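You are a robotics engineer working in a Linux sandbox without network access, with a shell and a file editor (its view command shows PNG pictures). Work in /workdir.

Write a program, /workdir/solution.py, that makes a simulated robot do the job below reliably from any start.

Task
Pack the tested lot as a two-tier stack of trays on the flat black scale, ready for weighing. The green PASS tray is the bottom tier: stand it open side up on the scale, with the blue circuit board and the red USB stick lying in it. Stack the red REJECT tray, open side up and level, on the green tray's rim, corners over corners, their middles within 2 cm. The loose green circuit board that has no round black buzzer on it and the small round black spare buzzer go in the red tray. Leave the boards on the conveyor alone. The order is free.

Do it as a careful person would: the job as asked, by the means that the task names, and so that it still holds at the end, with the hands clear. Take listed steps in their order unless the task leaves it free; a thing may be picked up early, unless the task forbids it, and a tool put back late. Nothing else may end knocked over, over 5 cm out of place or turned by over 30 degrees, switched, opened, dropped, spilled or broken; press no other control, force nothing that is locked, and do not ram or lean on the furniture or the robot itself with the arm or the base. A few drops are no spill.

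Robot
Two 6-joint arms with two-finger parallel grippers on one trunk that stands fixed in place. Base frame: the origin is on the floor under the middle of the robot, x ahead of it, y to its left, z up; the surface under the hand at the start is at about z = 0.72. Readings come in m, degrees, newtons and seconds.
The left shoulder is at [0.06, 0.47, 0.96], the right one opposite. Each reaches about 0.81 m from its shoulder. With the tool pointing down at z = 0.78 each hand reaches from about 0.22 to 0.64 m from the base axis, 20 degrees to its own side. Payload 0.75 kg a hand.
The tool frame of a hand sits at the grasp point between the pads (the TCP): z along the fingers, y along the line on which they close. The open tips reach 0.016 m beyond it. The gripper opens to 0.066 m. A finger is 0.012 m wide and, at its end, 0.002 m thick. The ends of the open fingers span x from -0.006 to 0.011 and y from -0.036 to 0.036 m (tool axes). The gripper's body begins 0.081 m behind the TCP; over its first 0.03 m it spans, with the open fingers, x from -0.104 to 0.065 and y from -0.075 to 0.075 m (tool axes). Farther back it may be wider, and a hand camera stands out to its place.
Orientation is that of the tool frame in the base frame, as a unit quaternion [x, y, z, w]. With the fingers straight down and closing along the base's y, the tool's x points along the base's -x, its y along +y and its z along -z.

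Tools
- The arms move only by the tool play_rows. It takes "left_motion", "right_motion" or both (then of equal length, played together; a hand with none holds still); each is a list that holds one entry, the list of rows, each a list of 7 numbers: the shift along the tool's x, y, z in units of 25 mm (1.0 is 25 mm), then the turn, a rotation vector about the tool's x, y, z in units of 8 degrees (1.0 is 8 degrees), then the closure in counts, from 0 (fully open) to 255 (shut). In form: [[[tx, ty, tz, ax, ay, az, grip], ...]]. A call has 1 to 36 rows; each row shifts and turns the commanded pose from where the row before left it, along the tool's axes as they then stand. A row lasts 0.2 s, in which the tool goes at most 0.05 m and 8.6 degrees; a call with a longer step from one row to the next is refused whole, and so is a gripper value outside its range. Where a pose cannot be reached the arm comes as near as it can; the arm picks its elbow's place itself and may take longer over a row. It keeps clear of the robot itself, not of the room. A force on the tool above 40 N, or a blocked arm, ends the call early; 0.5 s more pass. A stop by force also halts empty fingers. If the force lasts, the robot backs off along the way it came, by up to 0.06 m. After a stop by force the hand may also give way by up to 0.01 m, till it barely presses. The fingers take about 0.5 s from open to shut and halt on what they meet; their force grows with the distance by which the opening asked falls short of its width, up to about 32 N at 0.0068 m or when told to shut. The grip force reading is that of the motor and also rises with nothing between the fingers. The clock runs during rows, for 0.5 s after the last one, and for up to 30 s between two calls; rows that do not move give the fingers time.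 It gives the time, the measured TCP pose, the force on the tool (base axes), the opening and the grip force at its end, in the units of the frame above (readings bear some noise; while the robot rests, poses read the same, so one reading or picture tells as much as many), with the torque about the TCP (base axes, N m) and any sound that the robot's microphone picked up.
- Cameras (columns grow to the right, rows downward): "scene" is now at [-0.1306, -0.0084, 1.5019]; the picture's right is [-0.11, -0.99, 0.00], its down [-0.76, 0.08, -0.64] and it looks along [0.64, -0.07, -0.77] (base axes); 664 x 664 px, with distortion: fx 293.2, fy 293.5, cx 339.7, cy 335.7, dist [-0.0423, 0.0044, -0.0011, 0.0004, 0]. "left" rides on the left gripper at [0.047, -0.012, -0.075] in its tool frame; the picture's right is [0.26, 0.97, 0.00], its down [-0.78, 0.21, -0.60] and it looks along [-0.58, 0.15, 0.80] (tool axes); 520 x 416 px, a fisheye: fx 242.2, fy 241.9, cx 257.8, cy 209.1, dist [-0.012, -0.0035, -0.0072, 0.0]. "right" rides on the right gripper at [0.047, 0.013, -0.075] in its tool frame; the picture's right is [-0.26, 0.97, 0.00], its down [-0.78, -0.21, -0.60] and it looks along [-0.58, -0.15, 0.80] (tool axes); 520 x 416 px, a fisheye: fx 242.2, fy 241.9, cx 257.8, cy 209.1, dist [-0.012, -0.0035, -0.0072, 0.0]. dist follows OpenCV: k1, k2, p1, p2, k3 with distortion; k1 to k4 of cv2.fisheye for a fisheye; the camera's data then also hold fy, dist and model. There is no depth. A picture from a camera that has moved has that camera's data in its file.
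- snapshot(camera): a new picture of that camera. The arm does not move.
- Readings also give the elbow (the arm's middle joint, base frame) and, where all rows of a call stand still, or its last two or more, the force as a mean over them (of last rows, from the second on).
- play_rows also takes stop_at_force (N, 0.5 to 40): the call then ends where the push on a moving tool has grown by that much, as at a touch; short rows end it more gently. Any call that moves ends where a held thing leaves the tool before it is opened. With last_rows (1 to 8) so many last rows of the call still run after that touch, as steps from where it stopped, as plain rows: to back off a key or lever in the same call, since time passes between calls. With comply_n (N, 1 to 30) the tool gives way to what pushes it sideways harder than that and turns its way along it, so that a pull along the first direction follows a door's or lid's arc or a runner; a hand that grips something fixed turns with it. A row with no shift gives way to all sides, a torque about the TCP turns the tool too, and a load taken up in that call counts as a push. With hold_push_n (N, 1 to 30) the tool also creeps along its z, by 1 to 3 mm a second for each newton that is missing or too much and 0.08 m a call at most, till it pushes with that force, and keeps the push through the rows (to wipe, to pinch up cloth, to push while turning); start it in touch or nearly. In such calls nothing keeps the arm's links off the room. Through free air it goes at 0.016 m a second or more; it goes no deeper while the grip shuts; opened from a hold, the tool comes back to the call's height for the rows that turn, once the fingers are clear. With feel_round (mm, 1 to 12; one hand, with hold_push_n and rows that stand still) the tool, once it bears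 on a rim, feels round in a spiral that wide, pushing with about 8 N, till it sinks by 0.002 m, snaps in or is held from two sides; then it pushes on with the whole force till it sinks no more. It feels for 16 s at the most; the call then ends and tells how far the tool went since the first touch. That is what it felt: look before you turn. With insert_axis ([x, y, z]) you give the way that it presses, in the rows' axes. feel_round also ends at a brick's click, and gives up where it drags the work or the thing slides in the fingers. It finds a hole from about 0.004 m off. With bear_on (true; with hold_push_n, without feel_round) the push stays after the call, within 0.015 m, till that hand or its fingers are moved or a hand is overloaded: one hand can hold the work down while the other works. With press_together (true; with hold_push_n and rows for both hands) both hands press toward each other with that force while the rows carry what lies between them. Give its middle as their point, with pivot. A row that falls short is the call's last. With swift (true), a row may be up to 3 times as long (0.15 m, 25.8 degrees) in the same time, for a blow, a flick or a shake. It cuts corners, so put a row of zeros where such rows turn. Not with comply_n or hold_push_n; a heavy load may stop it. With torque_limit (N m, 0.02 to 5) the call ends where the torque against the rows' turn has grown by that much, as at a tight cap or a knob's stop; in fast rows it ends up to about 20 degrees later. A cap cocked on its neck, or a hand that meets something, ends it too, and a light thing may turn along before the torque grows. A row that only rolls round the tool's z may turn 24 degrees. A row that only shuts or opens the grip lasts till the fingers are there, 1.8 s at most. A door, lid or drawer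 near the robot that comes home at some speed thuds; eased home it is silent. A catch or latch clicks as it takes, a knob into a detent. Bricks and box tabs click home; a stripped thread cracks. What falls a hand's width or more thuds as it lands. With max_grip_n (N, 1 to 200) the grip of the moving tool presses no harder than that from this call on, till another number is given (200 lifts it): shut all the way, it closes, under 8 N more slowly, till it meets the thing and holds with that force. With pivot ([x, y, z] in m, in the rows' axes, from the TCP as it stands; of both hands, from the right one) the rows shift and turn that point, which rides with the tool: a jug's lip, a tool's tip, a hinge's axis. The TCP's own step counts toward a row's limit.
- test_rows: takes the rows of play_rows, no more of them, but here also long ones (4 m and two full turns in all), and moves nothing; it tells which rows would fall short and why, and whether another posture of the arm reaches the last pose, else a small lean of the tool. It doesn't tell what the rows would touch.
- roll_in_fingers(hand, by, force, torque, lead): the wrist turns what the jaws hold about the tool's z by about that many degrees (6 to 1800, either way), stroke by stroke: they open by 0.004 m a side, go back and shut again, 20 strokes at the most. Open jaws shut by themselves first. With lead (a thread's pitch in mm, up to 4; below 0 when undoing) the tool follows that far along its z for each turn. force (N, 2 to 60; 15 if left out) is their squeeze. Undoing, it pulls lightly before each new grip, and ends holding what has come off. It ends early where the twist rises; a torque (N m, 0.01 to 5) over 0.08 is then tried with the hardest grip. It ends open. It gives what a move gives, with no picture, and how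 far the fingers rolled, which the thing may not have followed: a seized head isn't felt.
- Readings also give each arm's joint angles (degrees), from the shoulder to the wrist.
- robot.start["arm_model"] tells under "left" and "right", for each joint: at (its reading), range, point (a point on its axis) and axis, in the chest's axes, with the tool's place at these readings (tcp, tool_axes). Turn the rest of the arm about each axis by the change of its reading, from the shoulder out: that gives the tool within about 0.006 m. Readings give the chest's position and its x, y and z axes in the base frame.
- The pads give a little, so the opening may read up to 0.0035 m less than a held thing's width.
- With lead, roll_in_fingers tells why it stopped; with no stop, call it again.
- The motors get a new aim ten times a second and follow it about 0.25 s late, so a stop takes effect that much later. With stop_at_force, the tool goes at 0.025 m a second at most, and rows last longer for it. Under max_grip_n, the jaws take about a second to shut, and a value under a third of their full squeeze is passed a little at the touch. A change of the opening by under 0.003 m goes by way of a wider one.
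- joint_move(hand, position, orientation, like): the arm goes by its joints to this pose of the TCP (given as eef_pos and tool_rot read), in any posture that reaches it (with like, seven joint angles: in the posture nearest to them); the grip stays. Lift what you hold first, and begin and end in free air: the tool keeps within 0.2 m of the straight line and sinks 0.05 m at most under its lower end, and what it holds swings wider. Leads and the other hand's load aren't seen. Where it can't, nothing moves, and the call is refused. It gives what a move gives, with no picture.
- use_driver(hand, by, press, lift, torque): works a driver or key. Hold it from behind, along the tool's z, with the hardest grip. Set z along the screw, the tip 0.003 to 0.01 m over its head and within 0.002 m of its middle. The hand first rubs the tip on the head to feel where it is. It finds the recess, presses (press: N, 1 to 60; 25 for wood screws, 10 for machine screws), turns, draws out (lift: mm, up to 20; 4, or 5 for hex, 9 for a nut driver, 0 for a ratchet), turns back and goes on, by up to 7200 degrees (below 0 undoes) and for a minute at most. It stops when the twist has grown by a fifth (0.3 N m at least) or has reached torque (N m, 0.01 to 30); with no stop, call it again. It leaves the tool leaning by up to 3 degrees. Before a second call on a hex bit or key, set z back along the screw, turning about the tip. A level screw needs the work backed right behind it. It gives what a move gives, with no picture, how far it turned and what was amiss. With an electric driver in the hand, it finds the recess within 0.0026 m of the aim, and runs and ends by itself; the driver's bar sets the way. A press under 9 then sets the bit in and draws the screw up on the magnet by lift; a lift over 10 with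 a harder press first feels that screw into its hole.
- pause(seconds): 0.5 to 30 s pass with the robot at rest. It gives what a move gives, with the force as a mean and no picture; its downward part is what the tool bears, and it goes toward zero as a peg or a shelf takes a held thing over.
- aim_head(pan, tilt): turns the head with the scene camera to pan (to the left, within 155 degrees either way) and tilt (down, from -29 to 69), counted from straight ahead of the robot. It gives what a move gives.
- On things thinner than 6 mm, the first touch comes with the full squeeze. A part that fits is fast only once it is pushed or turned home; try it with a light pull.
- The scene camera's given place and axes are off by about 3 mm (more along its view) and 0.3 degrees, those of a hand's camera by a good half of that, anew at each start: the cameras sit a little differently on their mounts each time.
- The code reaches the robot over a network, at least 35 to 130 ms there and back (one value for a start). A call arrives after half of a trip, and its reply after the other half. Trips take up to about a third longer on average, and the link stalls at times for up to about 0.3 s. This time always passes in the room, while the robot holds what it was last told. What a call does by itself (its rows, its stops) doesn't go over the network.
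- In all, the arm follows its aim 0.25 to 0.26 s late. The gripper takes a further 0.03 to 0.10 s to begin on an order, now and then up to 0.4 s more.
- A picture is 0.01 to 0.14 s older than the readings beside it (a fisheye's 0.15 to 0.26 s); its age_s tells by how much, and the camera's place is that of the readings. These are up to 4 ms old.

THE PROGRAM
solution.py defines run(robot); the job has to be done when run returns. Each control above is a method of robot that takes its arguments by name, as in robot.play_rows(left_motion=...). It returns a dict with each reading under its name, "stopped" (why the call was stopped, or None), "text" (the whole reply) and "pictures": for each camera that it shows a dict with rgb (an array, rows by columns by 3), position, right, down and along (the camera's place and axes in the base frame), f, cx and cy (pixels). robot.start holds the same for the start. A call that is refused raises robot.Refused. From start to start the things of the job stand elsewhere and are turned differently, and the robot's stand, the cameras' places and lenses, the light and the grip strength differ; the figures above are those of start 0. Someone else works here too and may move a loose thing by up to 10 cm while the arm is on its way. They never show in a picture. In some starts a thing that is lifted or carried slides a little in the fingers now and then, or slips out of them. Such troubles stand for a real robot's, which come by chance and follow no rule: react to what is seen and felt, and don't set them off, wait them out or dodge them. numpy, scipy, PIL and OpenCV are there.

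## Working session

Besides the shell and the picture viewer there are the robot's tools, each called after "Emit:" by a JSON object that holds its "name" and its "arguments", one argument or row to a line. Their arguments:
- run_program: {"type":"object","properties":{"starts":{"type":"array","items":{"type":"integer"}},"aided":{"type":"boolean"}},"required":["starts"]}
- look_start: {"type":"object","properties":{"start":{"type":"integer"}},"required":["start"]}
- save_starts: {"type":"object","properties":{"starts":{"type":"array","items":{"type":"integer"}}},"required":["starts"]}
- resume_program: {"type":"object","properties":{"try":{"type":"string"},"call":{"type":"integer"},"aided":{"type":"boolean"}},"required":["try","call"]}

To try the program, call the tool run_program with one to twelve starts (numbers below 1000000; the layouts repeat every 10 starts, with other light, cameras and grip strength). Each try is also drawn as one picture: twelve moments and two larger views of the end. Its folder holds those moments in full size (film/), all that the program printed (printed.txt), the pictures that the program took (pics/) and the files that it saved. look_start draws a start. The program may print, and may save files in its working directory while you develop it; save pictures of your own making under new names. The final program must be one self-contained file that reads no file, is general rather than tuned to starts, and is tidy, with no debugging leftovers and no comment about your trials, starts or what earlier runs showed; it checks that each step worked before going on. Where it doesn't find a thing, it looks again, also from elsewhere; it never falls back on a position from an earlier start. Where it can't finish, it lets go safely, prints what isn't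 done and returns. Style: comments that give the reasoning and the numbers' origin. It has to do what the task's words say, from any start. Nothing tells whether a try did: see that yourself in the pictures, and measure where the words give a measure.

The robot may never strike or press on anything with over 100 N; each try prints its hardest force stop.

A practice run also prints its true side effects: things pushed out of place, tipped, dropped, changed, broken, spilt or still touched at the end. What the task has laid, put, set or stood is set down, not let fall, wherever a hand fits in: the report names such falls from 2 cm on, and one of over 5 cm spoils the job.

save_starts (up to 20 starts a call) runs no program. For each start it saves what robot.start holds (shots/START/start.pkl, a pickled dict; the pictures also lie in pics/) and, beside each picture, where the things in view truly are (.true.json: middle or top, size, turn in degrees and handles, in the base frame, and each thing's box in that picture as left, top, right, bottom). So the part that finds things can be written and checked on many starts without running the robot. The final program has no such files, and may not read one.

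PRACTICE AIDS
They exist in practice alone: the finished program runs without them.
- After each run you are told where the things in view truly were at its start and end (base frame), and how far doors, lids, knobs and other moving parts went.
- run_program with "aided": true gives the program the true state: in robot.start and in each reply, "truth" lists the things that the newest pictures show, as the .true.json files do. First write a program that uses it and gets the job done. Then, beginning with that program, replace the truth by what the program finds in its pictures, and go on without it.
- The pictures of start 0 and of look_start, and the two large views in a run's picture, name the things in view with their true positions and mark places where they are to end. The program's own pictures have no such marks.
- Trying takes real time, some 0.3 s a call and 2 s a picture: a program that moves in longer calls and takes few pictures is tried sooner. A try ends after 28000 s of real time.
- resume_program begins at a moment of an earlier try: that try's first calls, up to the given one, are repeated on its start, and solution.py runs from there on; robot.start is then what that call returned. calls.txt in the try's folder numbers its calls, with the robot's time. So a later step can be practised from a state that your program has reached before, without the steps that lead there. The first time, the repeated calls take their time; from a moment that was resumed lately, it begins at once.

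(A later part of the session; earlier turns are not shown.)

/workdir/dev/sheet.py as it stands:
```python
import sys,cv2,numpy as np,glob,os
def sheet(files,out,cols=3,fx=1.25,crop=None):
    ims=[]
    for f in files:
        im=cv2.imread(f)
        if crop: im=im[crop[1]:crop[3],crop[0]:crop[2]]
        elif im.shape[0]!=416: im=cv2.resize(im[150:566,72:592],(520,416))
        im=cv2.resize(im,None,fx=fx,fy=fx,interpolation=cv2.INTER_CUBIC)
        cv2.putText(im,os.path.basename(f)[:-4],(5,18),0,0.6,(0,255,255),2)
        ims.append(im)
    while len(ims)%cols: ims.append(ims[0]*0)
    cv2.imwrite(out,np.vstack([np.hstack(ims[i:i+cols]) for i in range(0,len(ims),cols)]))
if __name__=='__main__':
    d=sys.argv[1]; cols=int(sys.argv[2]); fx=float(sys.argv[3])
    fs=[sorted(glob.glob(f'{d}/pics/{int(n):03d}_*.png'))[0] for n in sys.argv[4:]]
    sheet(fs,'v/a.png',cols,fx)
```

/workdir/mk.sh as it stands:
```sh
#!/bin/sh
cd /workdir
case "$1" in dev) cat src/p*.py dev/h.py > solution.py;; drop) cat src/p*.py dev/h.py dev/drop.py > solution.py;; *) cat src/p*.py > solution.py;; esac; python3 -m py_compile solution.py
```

Emit:
{"name": "resume_program", "arguments": {
  "try": "025_start104",
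  "call": 181,
  "aided": true
}}

```text
start 104: the program ran to its end; ended at 384 s after 3 calls; force stops 0; side effects: none; picture: runs/026_start104/film.png
truly, at the start (base frame, m): pass tray middle [0.38, 0.154, 0.737], turned -90.0 degrees; kitchen scale pan top [0.428, -0.046, 0.738], turned -90.0 degrees; circuit board middle [0.495, 0.171, 0.727], turned 0.0 degrees; pass tray top [0.38, 0.154, 0.723], turned -90.0 degrees; usb stick middle [0.571, -0.342, 0.724], turned 155.0 degrees; reject tray middle [0.36, -0.314, 0.737], turned -90.0 degrees; circuit board without a buzzer middle [0.414, 0.321, 0.726], turned 144.0 degrees; reject tray top [0.36, -0.314, 0.723], turned -90.0 degrees; spare buzzer middle [0.55, -0.109, 0.725], turned -87.0 degrees; kitchen scale tare button middle [0.324, -0.101, 0.739], slid to -0.0 (shut 0.0, open 0.002); kitchen scale middle [0.41, -0.046, 0.729], turned -90.0 degrees; number five board carrier middle [0.63, 0.004, 0.733], turned 0.0 degrees; black stop button middle [0.6, 0.33, 0.779], slid to -0.0 (shut 0.0, open 0.005); right switch lead middle [0.774, -0.233, 0.853]; right cylinder cable middle [0.782, -0.191, 0.851]
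truly, at the end (base frame, m): pass tray middle [0.42, -0.048, 0.755], turned -90.0 degrees; kitchen scale pan top [0.428, -0.046, 0.738], turned -90.0 degrees; circuit board middle [0.421, -0.032, 0.749], turned 0.0 degrees; pass tray top [0.42, -0.048, 0.741], turned -90.0 degrees; usb stick middle [0.431, -0.093, 0.746], turned -180.0 degrees; reject tray middle [0.422, -0.047, 0.79], turned -90.0 degrees; circuit board without a buzzer middle [0.414, 0.321, 0.726], turned 144.0 degrees; reject tray top [0.422, -0.047, 0.776], turned -90.0 degrees; number five board carrier middle [0.63, 0.004, 0.733], turned 0.0 degrees; kitchen scale middle [0.41, -0.046, 0.729], turned -90.0 degrees; kitchen scale tare button middle [0.324, -0.101, 0.739], slid to -0.0 (shut 0.0, open 0.002); right amplifier lead middle [0.786, -0.057, 0.814]; right cylinder cable middle [0.782, -0.191, 0.851]; right switch lead middle [0.774, -0.233, 0.853]; right near clamp jaw middle [0.839, -0.215, 0.87], slid to 0.0003 (shut 0.0, open 0.06); station selector middle [0.6, 0.455, 0.784], turned to 60.0 degrees (shut 0.0, open 120.0)
truly, parts that move: kitchen scale tare button slides from 0 (shut) to 2 (open) mm: -0 at the start, -0 to -0 on the way, -0 at the end; black stop button slides from 0 (shut) to 5 (open) mm: -0 at the start, -0 to -0 on the way, -0 at the end; station selector turns from 0 (shut) to 120 (open) degrees: 60 at the start, 60 to 60 on the way, 60 at the end; green start button slides from 0 (shut) to 5 (open) mm: -0 at the start, -0 to -0 on the way, -0 at the end; speed dial turns from 0 (shut) to 120 (open) degrees: 60 at the start, 60 to 60 on the way, 60 at the end; direction switch turns from 0 (shut) to 90 (open) degrees: 90 at the start, 90 to 90 on the way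, 90 at the end; red emergency stop slides from 0 (shut) to 8 (open) mm: 0 at the start, 0 to 0 on the way, 0 at the end; right near clamp jaw slides from 0 (shut) to 60 (open) mm: 0.3 at the start, 0.3 to 0.3 on the way, 0.3 at the end
[([0.55, -0.109, 0.725], 0)]
0.0 [0.5458, -0.1084, 0.7407]
[]
```

```bash
cd /workdir && ls runs/026_start104/pics; python3 - <<'E'
import cv2,numpy as np,glob
fs=[f for f in sorted(glob.glob('runs/026_start104/pics/*_right.png'))][-2:]
import sys; sys.path.insert(0,'dev')
from sheet import sheet
sheet(fs,'v/a.png',2,2.2,(110,90,410,330))
E
```

```text
215_right.json
215_right.png
217_right.json
217_right.png
```

View /workdir/v/a.png

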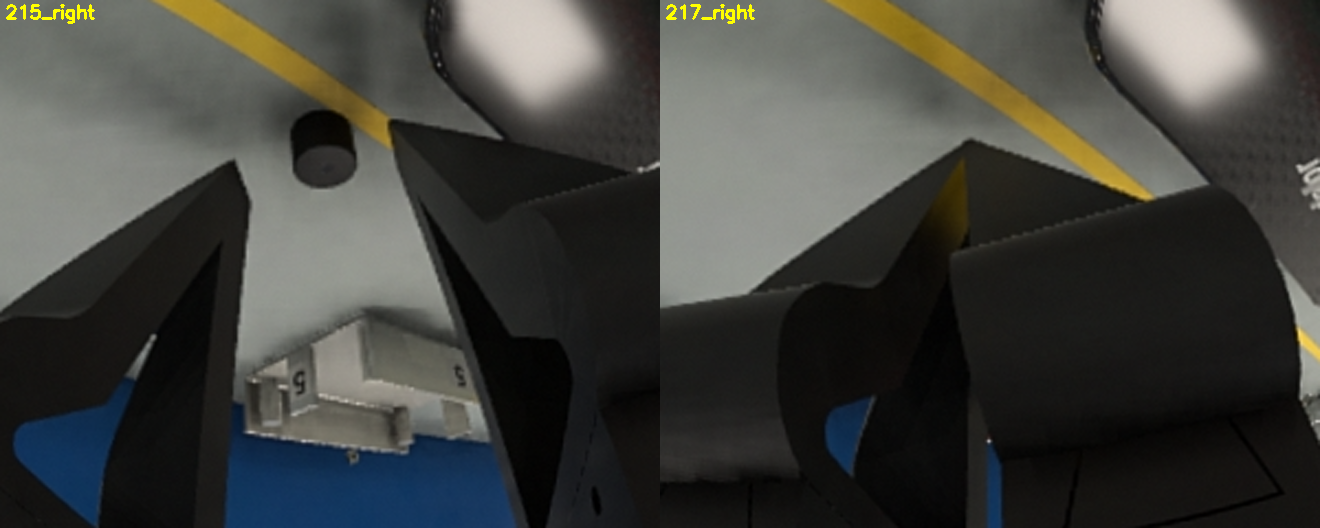

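```bash
cd /workdir && ./mk.sh dev && wc -l src/*.py && cat src/p7_job.py
```

```text
  135 src/p1_geometry.py
  247 src/p2_things.py
  264 src/p3_vision.py
  287 src/p4_arm.py
  271 src/p5_bench.py
  142 src/p6_plan.py
  363 src/p7_job.py
 1709 total


# ---------------------------------------------------------------- the job

# Out of the scene camera's view of the bench and of the other arm's way, inside the guard at the right.
PARKED = {"left": pose((0.30, 0.44, 0.99), down(np.pi)), "right": pose((0.30, -0.37, 0.99), down(np.pi))}
TRAVEL_Z = 0.87  # the finger tips clear the stack, which ends at 0.808 m, by 45 mm
TRIES = 6        # for one thing; the whole job may meet four times as many troubles


class Job:
    def __init__(self, robot):
        self.robot, self.bench = robot, Bench()
        self.arms = [Arm(robot, "left"), Arm(robot, "right")]
        self.gain = white_balance(robot.start["pictures"]["scene"])
        self.plan = None  # of the step in hand
        self.load = None  # the same, while the fingers hold its thing
        self.failed = []  # for each trouble so far, the plan of its step or None

    def other(self, arm):
        return self.arms[arm is self.arms[0]]

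    def travel(self, arm, goal):
        """Take the empty hand to goal: up, across over everything on the bench, and down."""
        if arm.hand[2, 3] < TRAVEL_Z - 10 * MM:
            arm.move(arm.within_reach(raised(arm.hand, TRAVEL_Z - arm.hand[2, 3])))
        arm.grip = 0
        if goal[2, 3] < TRAVEL_Z:
            arm.swing(arm.within_reach(raised(goal, TRAVEL_Z - goal[2, 3])))
            arm.move(goal)
        else:
            arm.swing(goal)

    def park(self, arm):
        if np.abs(minus(arm.hand, PARKED[arm.side])[:3]).max() > 30 * MM:
            self.travel(arm, PARKED[arm.side])

    def survey(self):
        for arm in self.arms:
            self.park(arm)
        self.bench.survey(View(self.robot.snapshot(camera="scene")["pictures"]["scene"], self.gain))

    def seek(self, thing):
        """Look for a thing with the hands' cameras: where it last was, then all over the bench.
        The places lie closer together than the 0.26 m that one look searches."""
        bench = self.bench
        aims = [] if thing.pose is None else [thing.pose[:3, 3]]
        for aim in aims + [np.array([x, y, TABLE]) for y in (-0.12, 0.12, -0.33, 0.34) for x in (0.36, 0.5)]:
            arm = self.arms[bool(aim[1] < 0)]
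            self.park(self.other(arm))
            eyes = [aim + (-back, 0, 0.25) for back in (0.02, 0.08, 0.14)]
            with contextlib.suppress(Trouble):  # then it looks from where it is
                self.travel(arm, vantage(bench, arm, eyes, aim, aim + box((-0.1, -0.12, 0), (0.1, 0.12, 0))))
            fit = bench.sight(arm.view(), thing, aim)
            if fit is not None and fit.share > 0.7:  # it may be anywhere, so the match has to be good
                break
        else:
            thing.put(None)
            thing.astray = False
            raise Trouble("the %s is nowhere to be seen" % thing.name)
        T = fit.pose if thing.aslant else levelled(fit.pose, bench.floor(thing, arm.hand[:3, 3], fit.pose[:3, 3]))
        thing.put(thing.turned_like(T, thing.pose))
        home = bench.homes.get(thing)
        if thing in bench.parts and home.pose is not None and home.covers(T[:3, 3]):
            with contextlib.suppress(Trouble):  # if it does not lie in there well, it is picked up again
                self.check(arm, home, arm.hand, thing)
        self.park(arm)

    def give_up_on(self, thing, why):
        if thing in self.bench.parts:
            self.bench.misses.append((thing, thing.pose))
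        raise Trouble(why)

    def look(self, arm, thing, view=None):
        if not self.bench.see(arm, thing, view or arm.view()):
            self.give_up_on(thing, "the %s is not where it was seen" % thing.name)

    def choose(self, thing):
        self.plan = make_plan(self.bench, self.arms, thing, self.failed)
        if self.plan is None:
            self.give_up_on(thing, "no arm can take the %s to the %s" % (thing.name, self.bench.homes[thing].name))
        return self.plan

    def check(self, arm, tray, like, *more):
        """Look into a tray, with the hand turned much as in the pose like, so that the correction
        it gives holds there. From 0.2 m right above, all four walls show between the fingers."""
        middle = apply(tray.pose, (0, 0, 20 * MM))
        near = arm.chain.shoulder - middle
        near *= (1, 1, 0) / np.linalg.norm(near[:2])
        eyes = [middle + near * shift + (0, 0, 0.2) for shift in (0, 0.03, 0.06)]
        rim = apply(raised(tray.pose, tray.size[2]), tray.rim[0])
        self.travel(arm, vantage(self.bench, arm, eyes, middle, rim, like=like))
        self.contents(arm, tray, *more)

    def contents(self, arm, tray, *more):
        """See that the tray stands where it should, with all that it should hold so far, and more."""
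        view = arm.view()
        self.look(arm, tray, view)
        if tray.astray:
            return
        for thing in self.bench.parts:
            if (thing in more or thing.holder is tray) and not self.bench.lies_in(arm, thing, view):
                raise Trouble("the %s does not lie in the %s" % (thing.name, tray.name))

    def approach(self, thing):
        """Close in on a thing till two looks in a row show it at one place, the last from just
        over it: someone may move it while the hand is on its way. Gives the plan that fits there."""
        bench, used = self.bench, None
        plan = self.choose(thing)
        for _ in range(TRIES):
            arm, planned = plan.arm, thing.pose
            if used not in (None, arm):
                self.park(used)
            if isinstance(thing, Tray):
                self.check(arm, thing, thing.pose @ plan.grip)
            else:
                if used is not arm:
                    self.check(arm, plan.home, plan.target @ plan.grip)
                self.travel(arm, raised(thing.pose @ plan.grip, LOOK_HEIGHT))
                self.look(arm, thing)
            used = arm
            room, goal = bench.room(thing), thing.pose @ plan.grip
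            # A plan seeks 15 mm of room, so it holds for a thing that lies that far from where it was thought.
            if (apart(thing.pose, planned) > 15 * MM or plan.opening not in thing.openings
                    or awkwardness(arm, goal, plan.opening, room, LOOK_HEIGHT)[1] is None
                    or not way(bench, plan, thing.pose, plan.target, None)):
                plan = self.choose(thing)
                continue
            if isinstance(thing, Tray):
                self.travel(arm, raised(goal, 70 * MM))
            # The last look is from as low as the wide open fingers can go: the lower, the less an
            # error in the hand's tilt matters.
            stops = [raised(goal, z * MM) for z in (35, 50, 70)]
            arm.move(next((T for T in stops if room.clearance(arm.balls(T, arm.q, FULL_GAP)) > 6 * MM), stops[-1]))
            T = bench.refit(arm.view(), thing, thing.pose)
            if T is not None and apart(T, thing.pose) < 14 * MM:
                thing.put(T if tilt_of(thing.pose) > 1 * DEG else levelled(T))
                return plan
        raise Trouble("the %s does not lie still" % thing.name)

    def pick(self, thing):
        """Grip a thing. The parts are so flat that the finger tips first feel for what they lie on."""
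        plan = self.approach(thing)
        arm, goal = plan.arm, thing.pose @ plan.grip
        arm.set_gap(plan.opening)
        if isinstance(thing, Tray):
            arm.move(raised(goal, 26 * MM))  # the tips are just over the rim
            arm.move(goal, 8 * MM, free=False)
        else:
            arm.touch_down(goal, 14 * MM, wobbly=thing.aslant)
        if arm.hand[2, 3] - goal[2, 3] > 16 * MM:  # more than the hand's height can be wrong
            raise Trouble("the fingers came down on top of the %s" % thing.name)
        self.load = plan
        arm.set_gap(0)
        if not thing.thickness[0] < arm.gap < thing.thickness[1]:
            self.load = None
            raise Trouble("the fingers missed the %s" % thing.name)
        plan.grip = inv(thing.pose) @ arm.hand
        return plan

    def carry(self, plan, end):
        """Take what is held to over the pose end."""
        path = way(self.bench, plan, plan.held, end, plan.arm.q)
        if path is None:
            raise Trouble("there is no way to carry the %s" % plan.thing.name)
        plan.arm.trace(path)
        if plan.arm.gap < plan.thing.thickness[0]:
            raise Trouble("the %s slipped out" % plan.thing.name)

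    def release(self, arm):
        """Open by 4 mm a side, which keeps the fingers off the walls, and rise over a tray's 35 mm."""
        self.load = None
        arm.set_gap(arm.gap + 8 * MM)
        arm.move(raised(arm.hand, 45 * MM), 10 * MM)

    def lay(self, thing):
        """Put a thing on the scale or in its tray. A part is checked there at once; the green tray
        is checked by the next survey, which sees it together with the scale."""
        bench, plan = self.bench, self.pick(thing)
        arm, home = plan.arm, plan.home
        self.carry(plan, plan.target)

        # One picture shows how the thing now sits in the fingers, and the tray under it.
        view = arm.view()
        held = bench.refit(view, thing, plan.held)
        if held is not None:
            plan.grip = inv(held) @ arm.hand
        if home is not bench.scale:
            view.blockers.append((plan.held, Solid(thing.corners, 8 * MM)))
            T = bench.refit(view, home, home.pose)
            if T is None:  # the tray has been moved; all of it shows from higher up
                arm.move(raised(arm.hand, 60 * MM))
                self.look(arm, home)
                self.carry(plan, plan.target)
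            else:
                home.put(levelled(T, home.pose[2, 3]), home.holder)

        # Line up over the rim, and go down in stages: each one trims the arm's lag for the next.
        goal = plan.target @ plan.grip
        arm.move(raised(goal, arm.hand[2, 3] - goal[2, 3] - 5 * MM))
        arm.move(raised(goal, 24 * MM), 12 * MM)
        if arm.touch_down(goal, 12 * MM) > 16 * MM:
            raise Trouble("something is in the way of the %s" % thing.name)
        thing.put(plan.target)
        thing.astray = False
        self.release(arm)

        if home is not bench.scale:
            twist = arm.twist
            self.check(arm, home, plan.target @ plan.grip, thing)
            # The check takes the tray for level, so a top tier that has tipped shows as a jump in
            # the hand's correction. With one side down in the green tray it would lean by 11 degrees.
            if home is bench.red and tilt_of(pose(R=arm.twist @ twist.T)) > 4 * DEG:
                home.lose()
                raise Trouble("the red tray has tipped")

    def post(self, plan, watcher):
        """A pose from which the free hand's camera looks down on both rims, clear of the other hand.
        An outline is fitted best from inside its walls, so the first choice is 8 mm inside the near one."""
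        arm, green, final = plan.arm, plan.home, plan.target @ plan.grip
        middle, side = green.pose[:3, 3], np.sign(watcher.chain.shoulder[1])
        rims = np.vstack([apply(raised(green.pose, z), green.rim[0]) for z in (35 * MM, 85 * MM)])
        beside = np.vstack([arm.balls(raised(final, z), arm.q, 20 * MM)[:-4] for z in (0, 30 * MM, 60 * MM)])
        eyes = [middle + (0, side * y, z) for y in (0.072, 0.12) for z in (0.28, 0.24)]
        return vantage(self.bench, watcher, eyes, middle + (0, 0, 50 * MM), rims, beside=beside)

    def watch(self, plan, watcher):
        """The watching camera's view, without the hand that holds the red tray."""
        arm, view = plan.arm, watcher.view()
        body = Solid(box((-0.104, -0.075, -0.25), (0.065, 0.075, -0.081)), 8 * MM)  # the gripper's (given)
        view.blockers += [(arm.hand, solid) for solid in finger_solids(arm.gap, 10 * MM) + [body]]
        return view

    def offset(self, plan, watcher, guess):
        """How far the watching camera sees the red tray from its place; this corrects the grip too.
        That camera has not moved since it saw the green tray, so its own error cancels. The height
        matters here, so three walls or more have to fit."""
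        T = self.bench.refit(self.watch(plan, watcher), plan.thing, guess, least=0.85)
        if T is None:
            raise Trouble("the red tray is not to be seen over the green one")
        plan.grip = inv(T) @ plan.arm.hand
        return minus(T, plan.target)

    def lift_off(self, plan, watcher):
        """Lift the red tray off again, and see whether it has dragged the green one along. Held 30 mm
        off towards a corner it shows two walls of that, which are enough as their height is known."""
        arm, green = plan.arm, plan.home
        arm.move(raised(arm.hand, 20 * MM), 8 * MM)
        arm.move(pose((-30 * MM, 30 * MM * np.sign(arm.chain.shoulder[1]), 0)) @ arm.hand, 12 * MM)
        view = self.watch(plan, watcher)
        view.blockers.append((plan.held, Solid(plan.thing.corners, 6 * MM)))
        T = self.bench.refit(view, green, green.pose, SCENE_SIGMA)
        if T is None:
            raise Trouble("the green tray is not to be seen under the red one")
        green.put(levelled(T, green.pose[2, 3]), green.holder)
        arm.move(raised(plan.target, 20 * MM) @ plan.grip, 12 * MM)

    def stack(self):
        """Set the red tray on the green one's rim, guided by the free hand's camera."""
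        bench = self.bench
        green, red, plan = bench.green, bench.red, self.pick(bench.red)
        arm, watcher = plan.arm, self.other(plan.arm)
        if apart(plan.held, green.pose) < 0.14:  # it hides the green tray, so it is taken aside first
            self.carry(plan, pose((0, 0.2 * np.sign(arm.chain.shoulder[1]), 0)) @ plan.target)
            red.put(levelled(plan.held, TABLE))
        self.travel(watcher, self.post(plan, watcher))
        surveyed = green.pose
        self.contents(watcher, green)
        if apart(green.pose, surveyed) > TILTED_ERROR:
            green.put(green.pose)
            raise Trouble("the green tray has been moved on the scale")
        self.carry(plan, plan.target)

        self.offset(plan, watcher, plan.held)
        # The tray stands if two opposite walls of 3 mm bear it. So it is set down, and lifted and
        # aimed anew, till one pair is met within 1.8 mm and the other is about met too.
        aim = np.zeros(6)
        for tries_left in reversed(range(7)):
            for height in (17 * MM, 11 * MM):
                arm.move(raised(plus(plan.target, aim), height) @ plan.grip, 12 * MM)
                self.offset(plan, watcher, plan.held)
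            arm.touch_down(plus(plan.target, aim) @ plan.grip, 8 * MM, 2 * MM)
            off = self.offset(plan, watcher, plan.held)
            walls = np.abs(off[:3] @ green.pose[:3, :2]) + abs(off[5]) * green.size[1::-1] / 4
            if not tries_left or (off[2] < 2.5 * MM and walls.min() < 1.8 * MM and walls.max() < 3.5 * MM):
                break
            aim[:2] -= 0.5 * np.clip(off[:2], -3 * MM, 3 * MM)  # half, as a part of the miss is chance
            self.lift_off(plan, watcher)

        # It counts as stacked only once it is seen to stand by itself, well within the task's 20 mm.
        red.lose(plan.target)
        self.release(arm)
        self.park(arm)
        off = self.offset(plan, watcher, plan.target)
        red.put(plus(plan.target, off))
        if np.abs(off[:3]).max() > 8 * MM or abs(off[5]) > 5 * DEG or tilt_of(red.pose) > 2.5 * DEG:
            raise Trouble("the red tray does not stand squarely on the green one")
        red.put(levelled(red.pose, plan.target[2, 3]), green)
        red.astray = False

    def recover(self):
        """Set down what is still held, where it came from or else where it is, and free the hands."""
        plan = self.load
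        if plan is not None:
            arm, thing = plan.arm, plan.thing
            if arm.gap > thing.thickness[0]:
                self.park(self.other(arm))
                with contextlib.suppress(Trouble):
                    if apart(plan.held, thing.pose) > 10 * MM:
                        self.carry(plan, thing.pose)
                goal = levelled(plan.held, TABLE) @ plan.grip
                with contextlib.suppress(Trouble):
                    arm.touch_down(goal, max(arm.hand[2, 3] - goal[2, 3] - 10 * MM, 0), 4 * MM)
            thing.lose(levelled(plan.held, self.bench.floor_under(thing, plan.held[:3, 3])))
            self.load = None
        for arm in self.arms:
            if arm.grip == 255:
                self.release(arm)

    def bring(self, thing):
        """One step of the job."""
        for needed in (self.bench.homes[thing], thing):
            if needed.pose is None or needed.astray:
                self.seek(needed)
        if thing not in self.bench.todo():
            return  # it was found lying in its tray
        if thing is self.bench.red:
            self.stack()
        else:
            self.lay(thing)

    def work(self):
        """Do step after step till a survey, with both hands parked, leaves nothing that can be done."""
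        self.robot.aim_head(pan=0, tilt=55)  # the middle of the bench, from the head
        for arm in self.arms:
            arm.resync()
        tries = collections.Counter()
        while len(self.failed) < 4 * TRIES:
            self.plan = None
            try:
                self.recover()
                self.survey()
                ready = [t for t in self.bench.todo() if tries[t] < TRIES and self.bench.ready(t)]
                if not ready:
                    return
                # After two tries at a thing the others go first; they may be what hides it.
                thing = min(ready, key=lambda t: tries[t] // 2)
                tries[thing] += 1
                self.bring(thing)
            except Trouble as trouble:
                print("Trying again, as %s." % trouble)
                self.failed.append(self.plan)
        with contextlib.suppress(Trouble):
            self.recover()
            self.survey()


def run(robot):
    job = Job(robot)
    job.work()
    for thing in job.bench.todo():
        where = "on" if isinstance(thing, Tray) else "in"
        print("Not done: putting the %s %s the %s." % (thing.name, where, job.bench.homes[thing].name))
```

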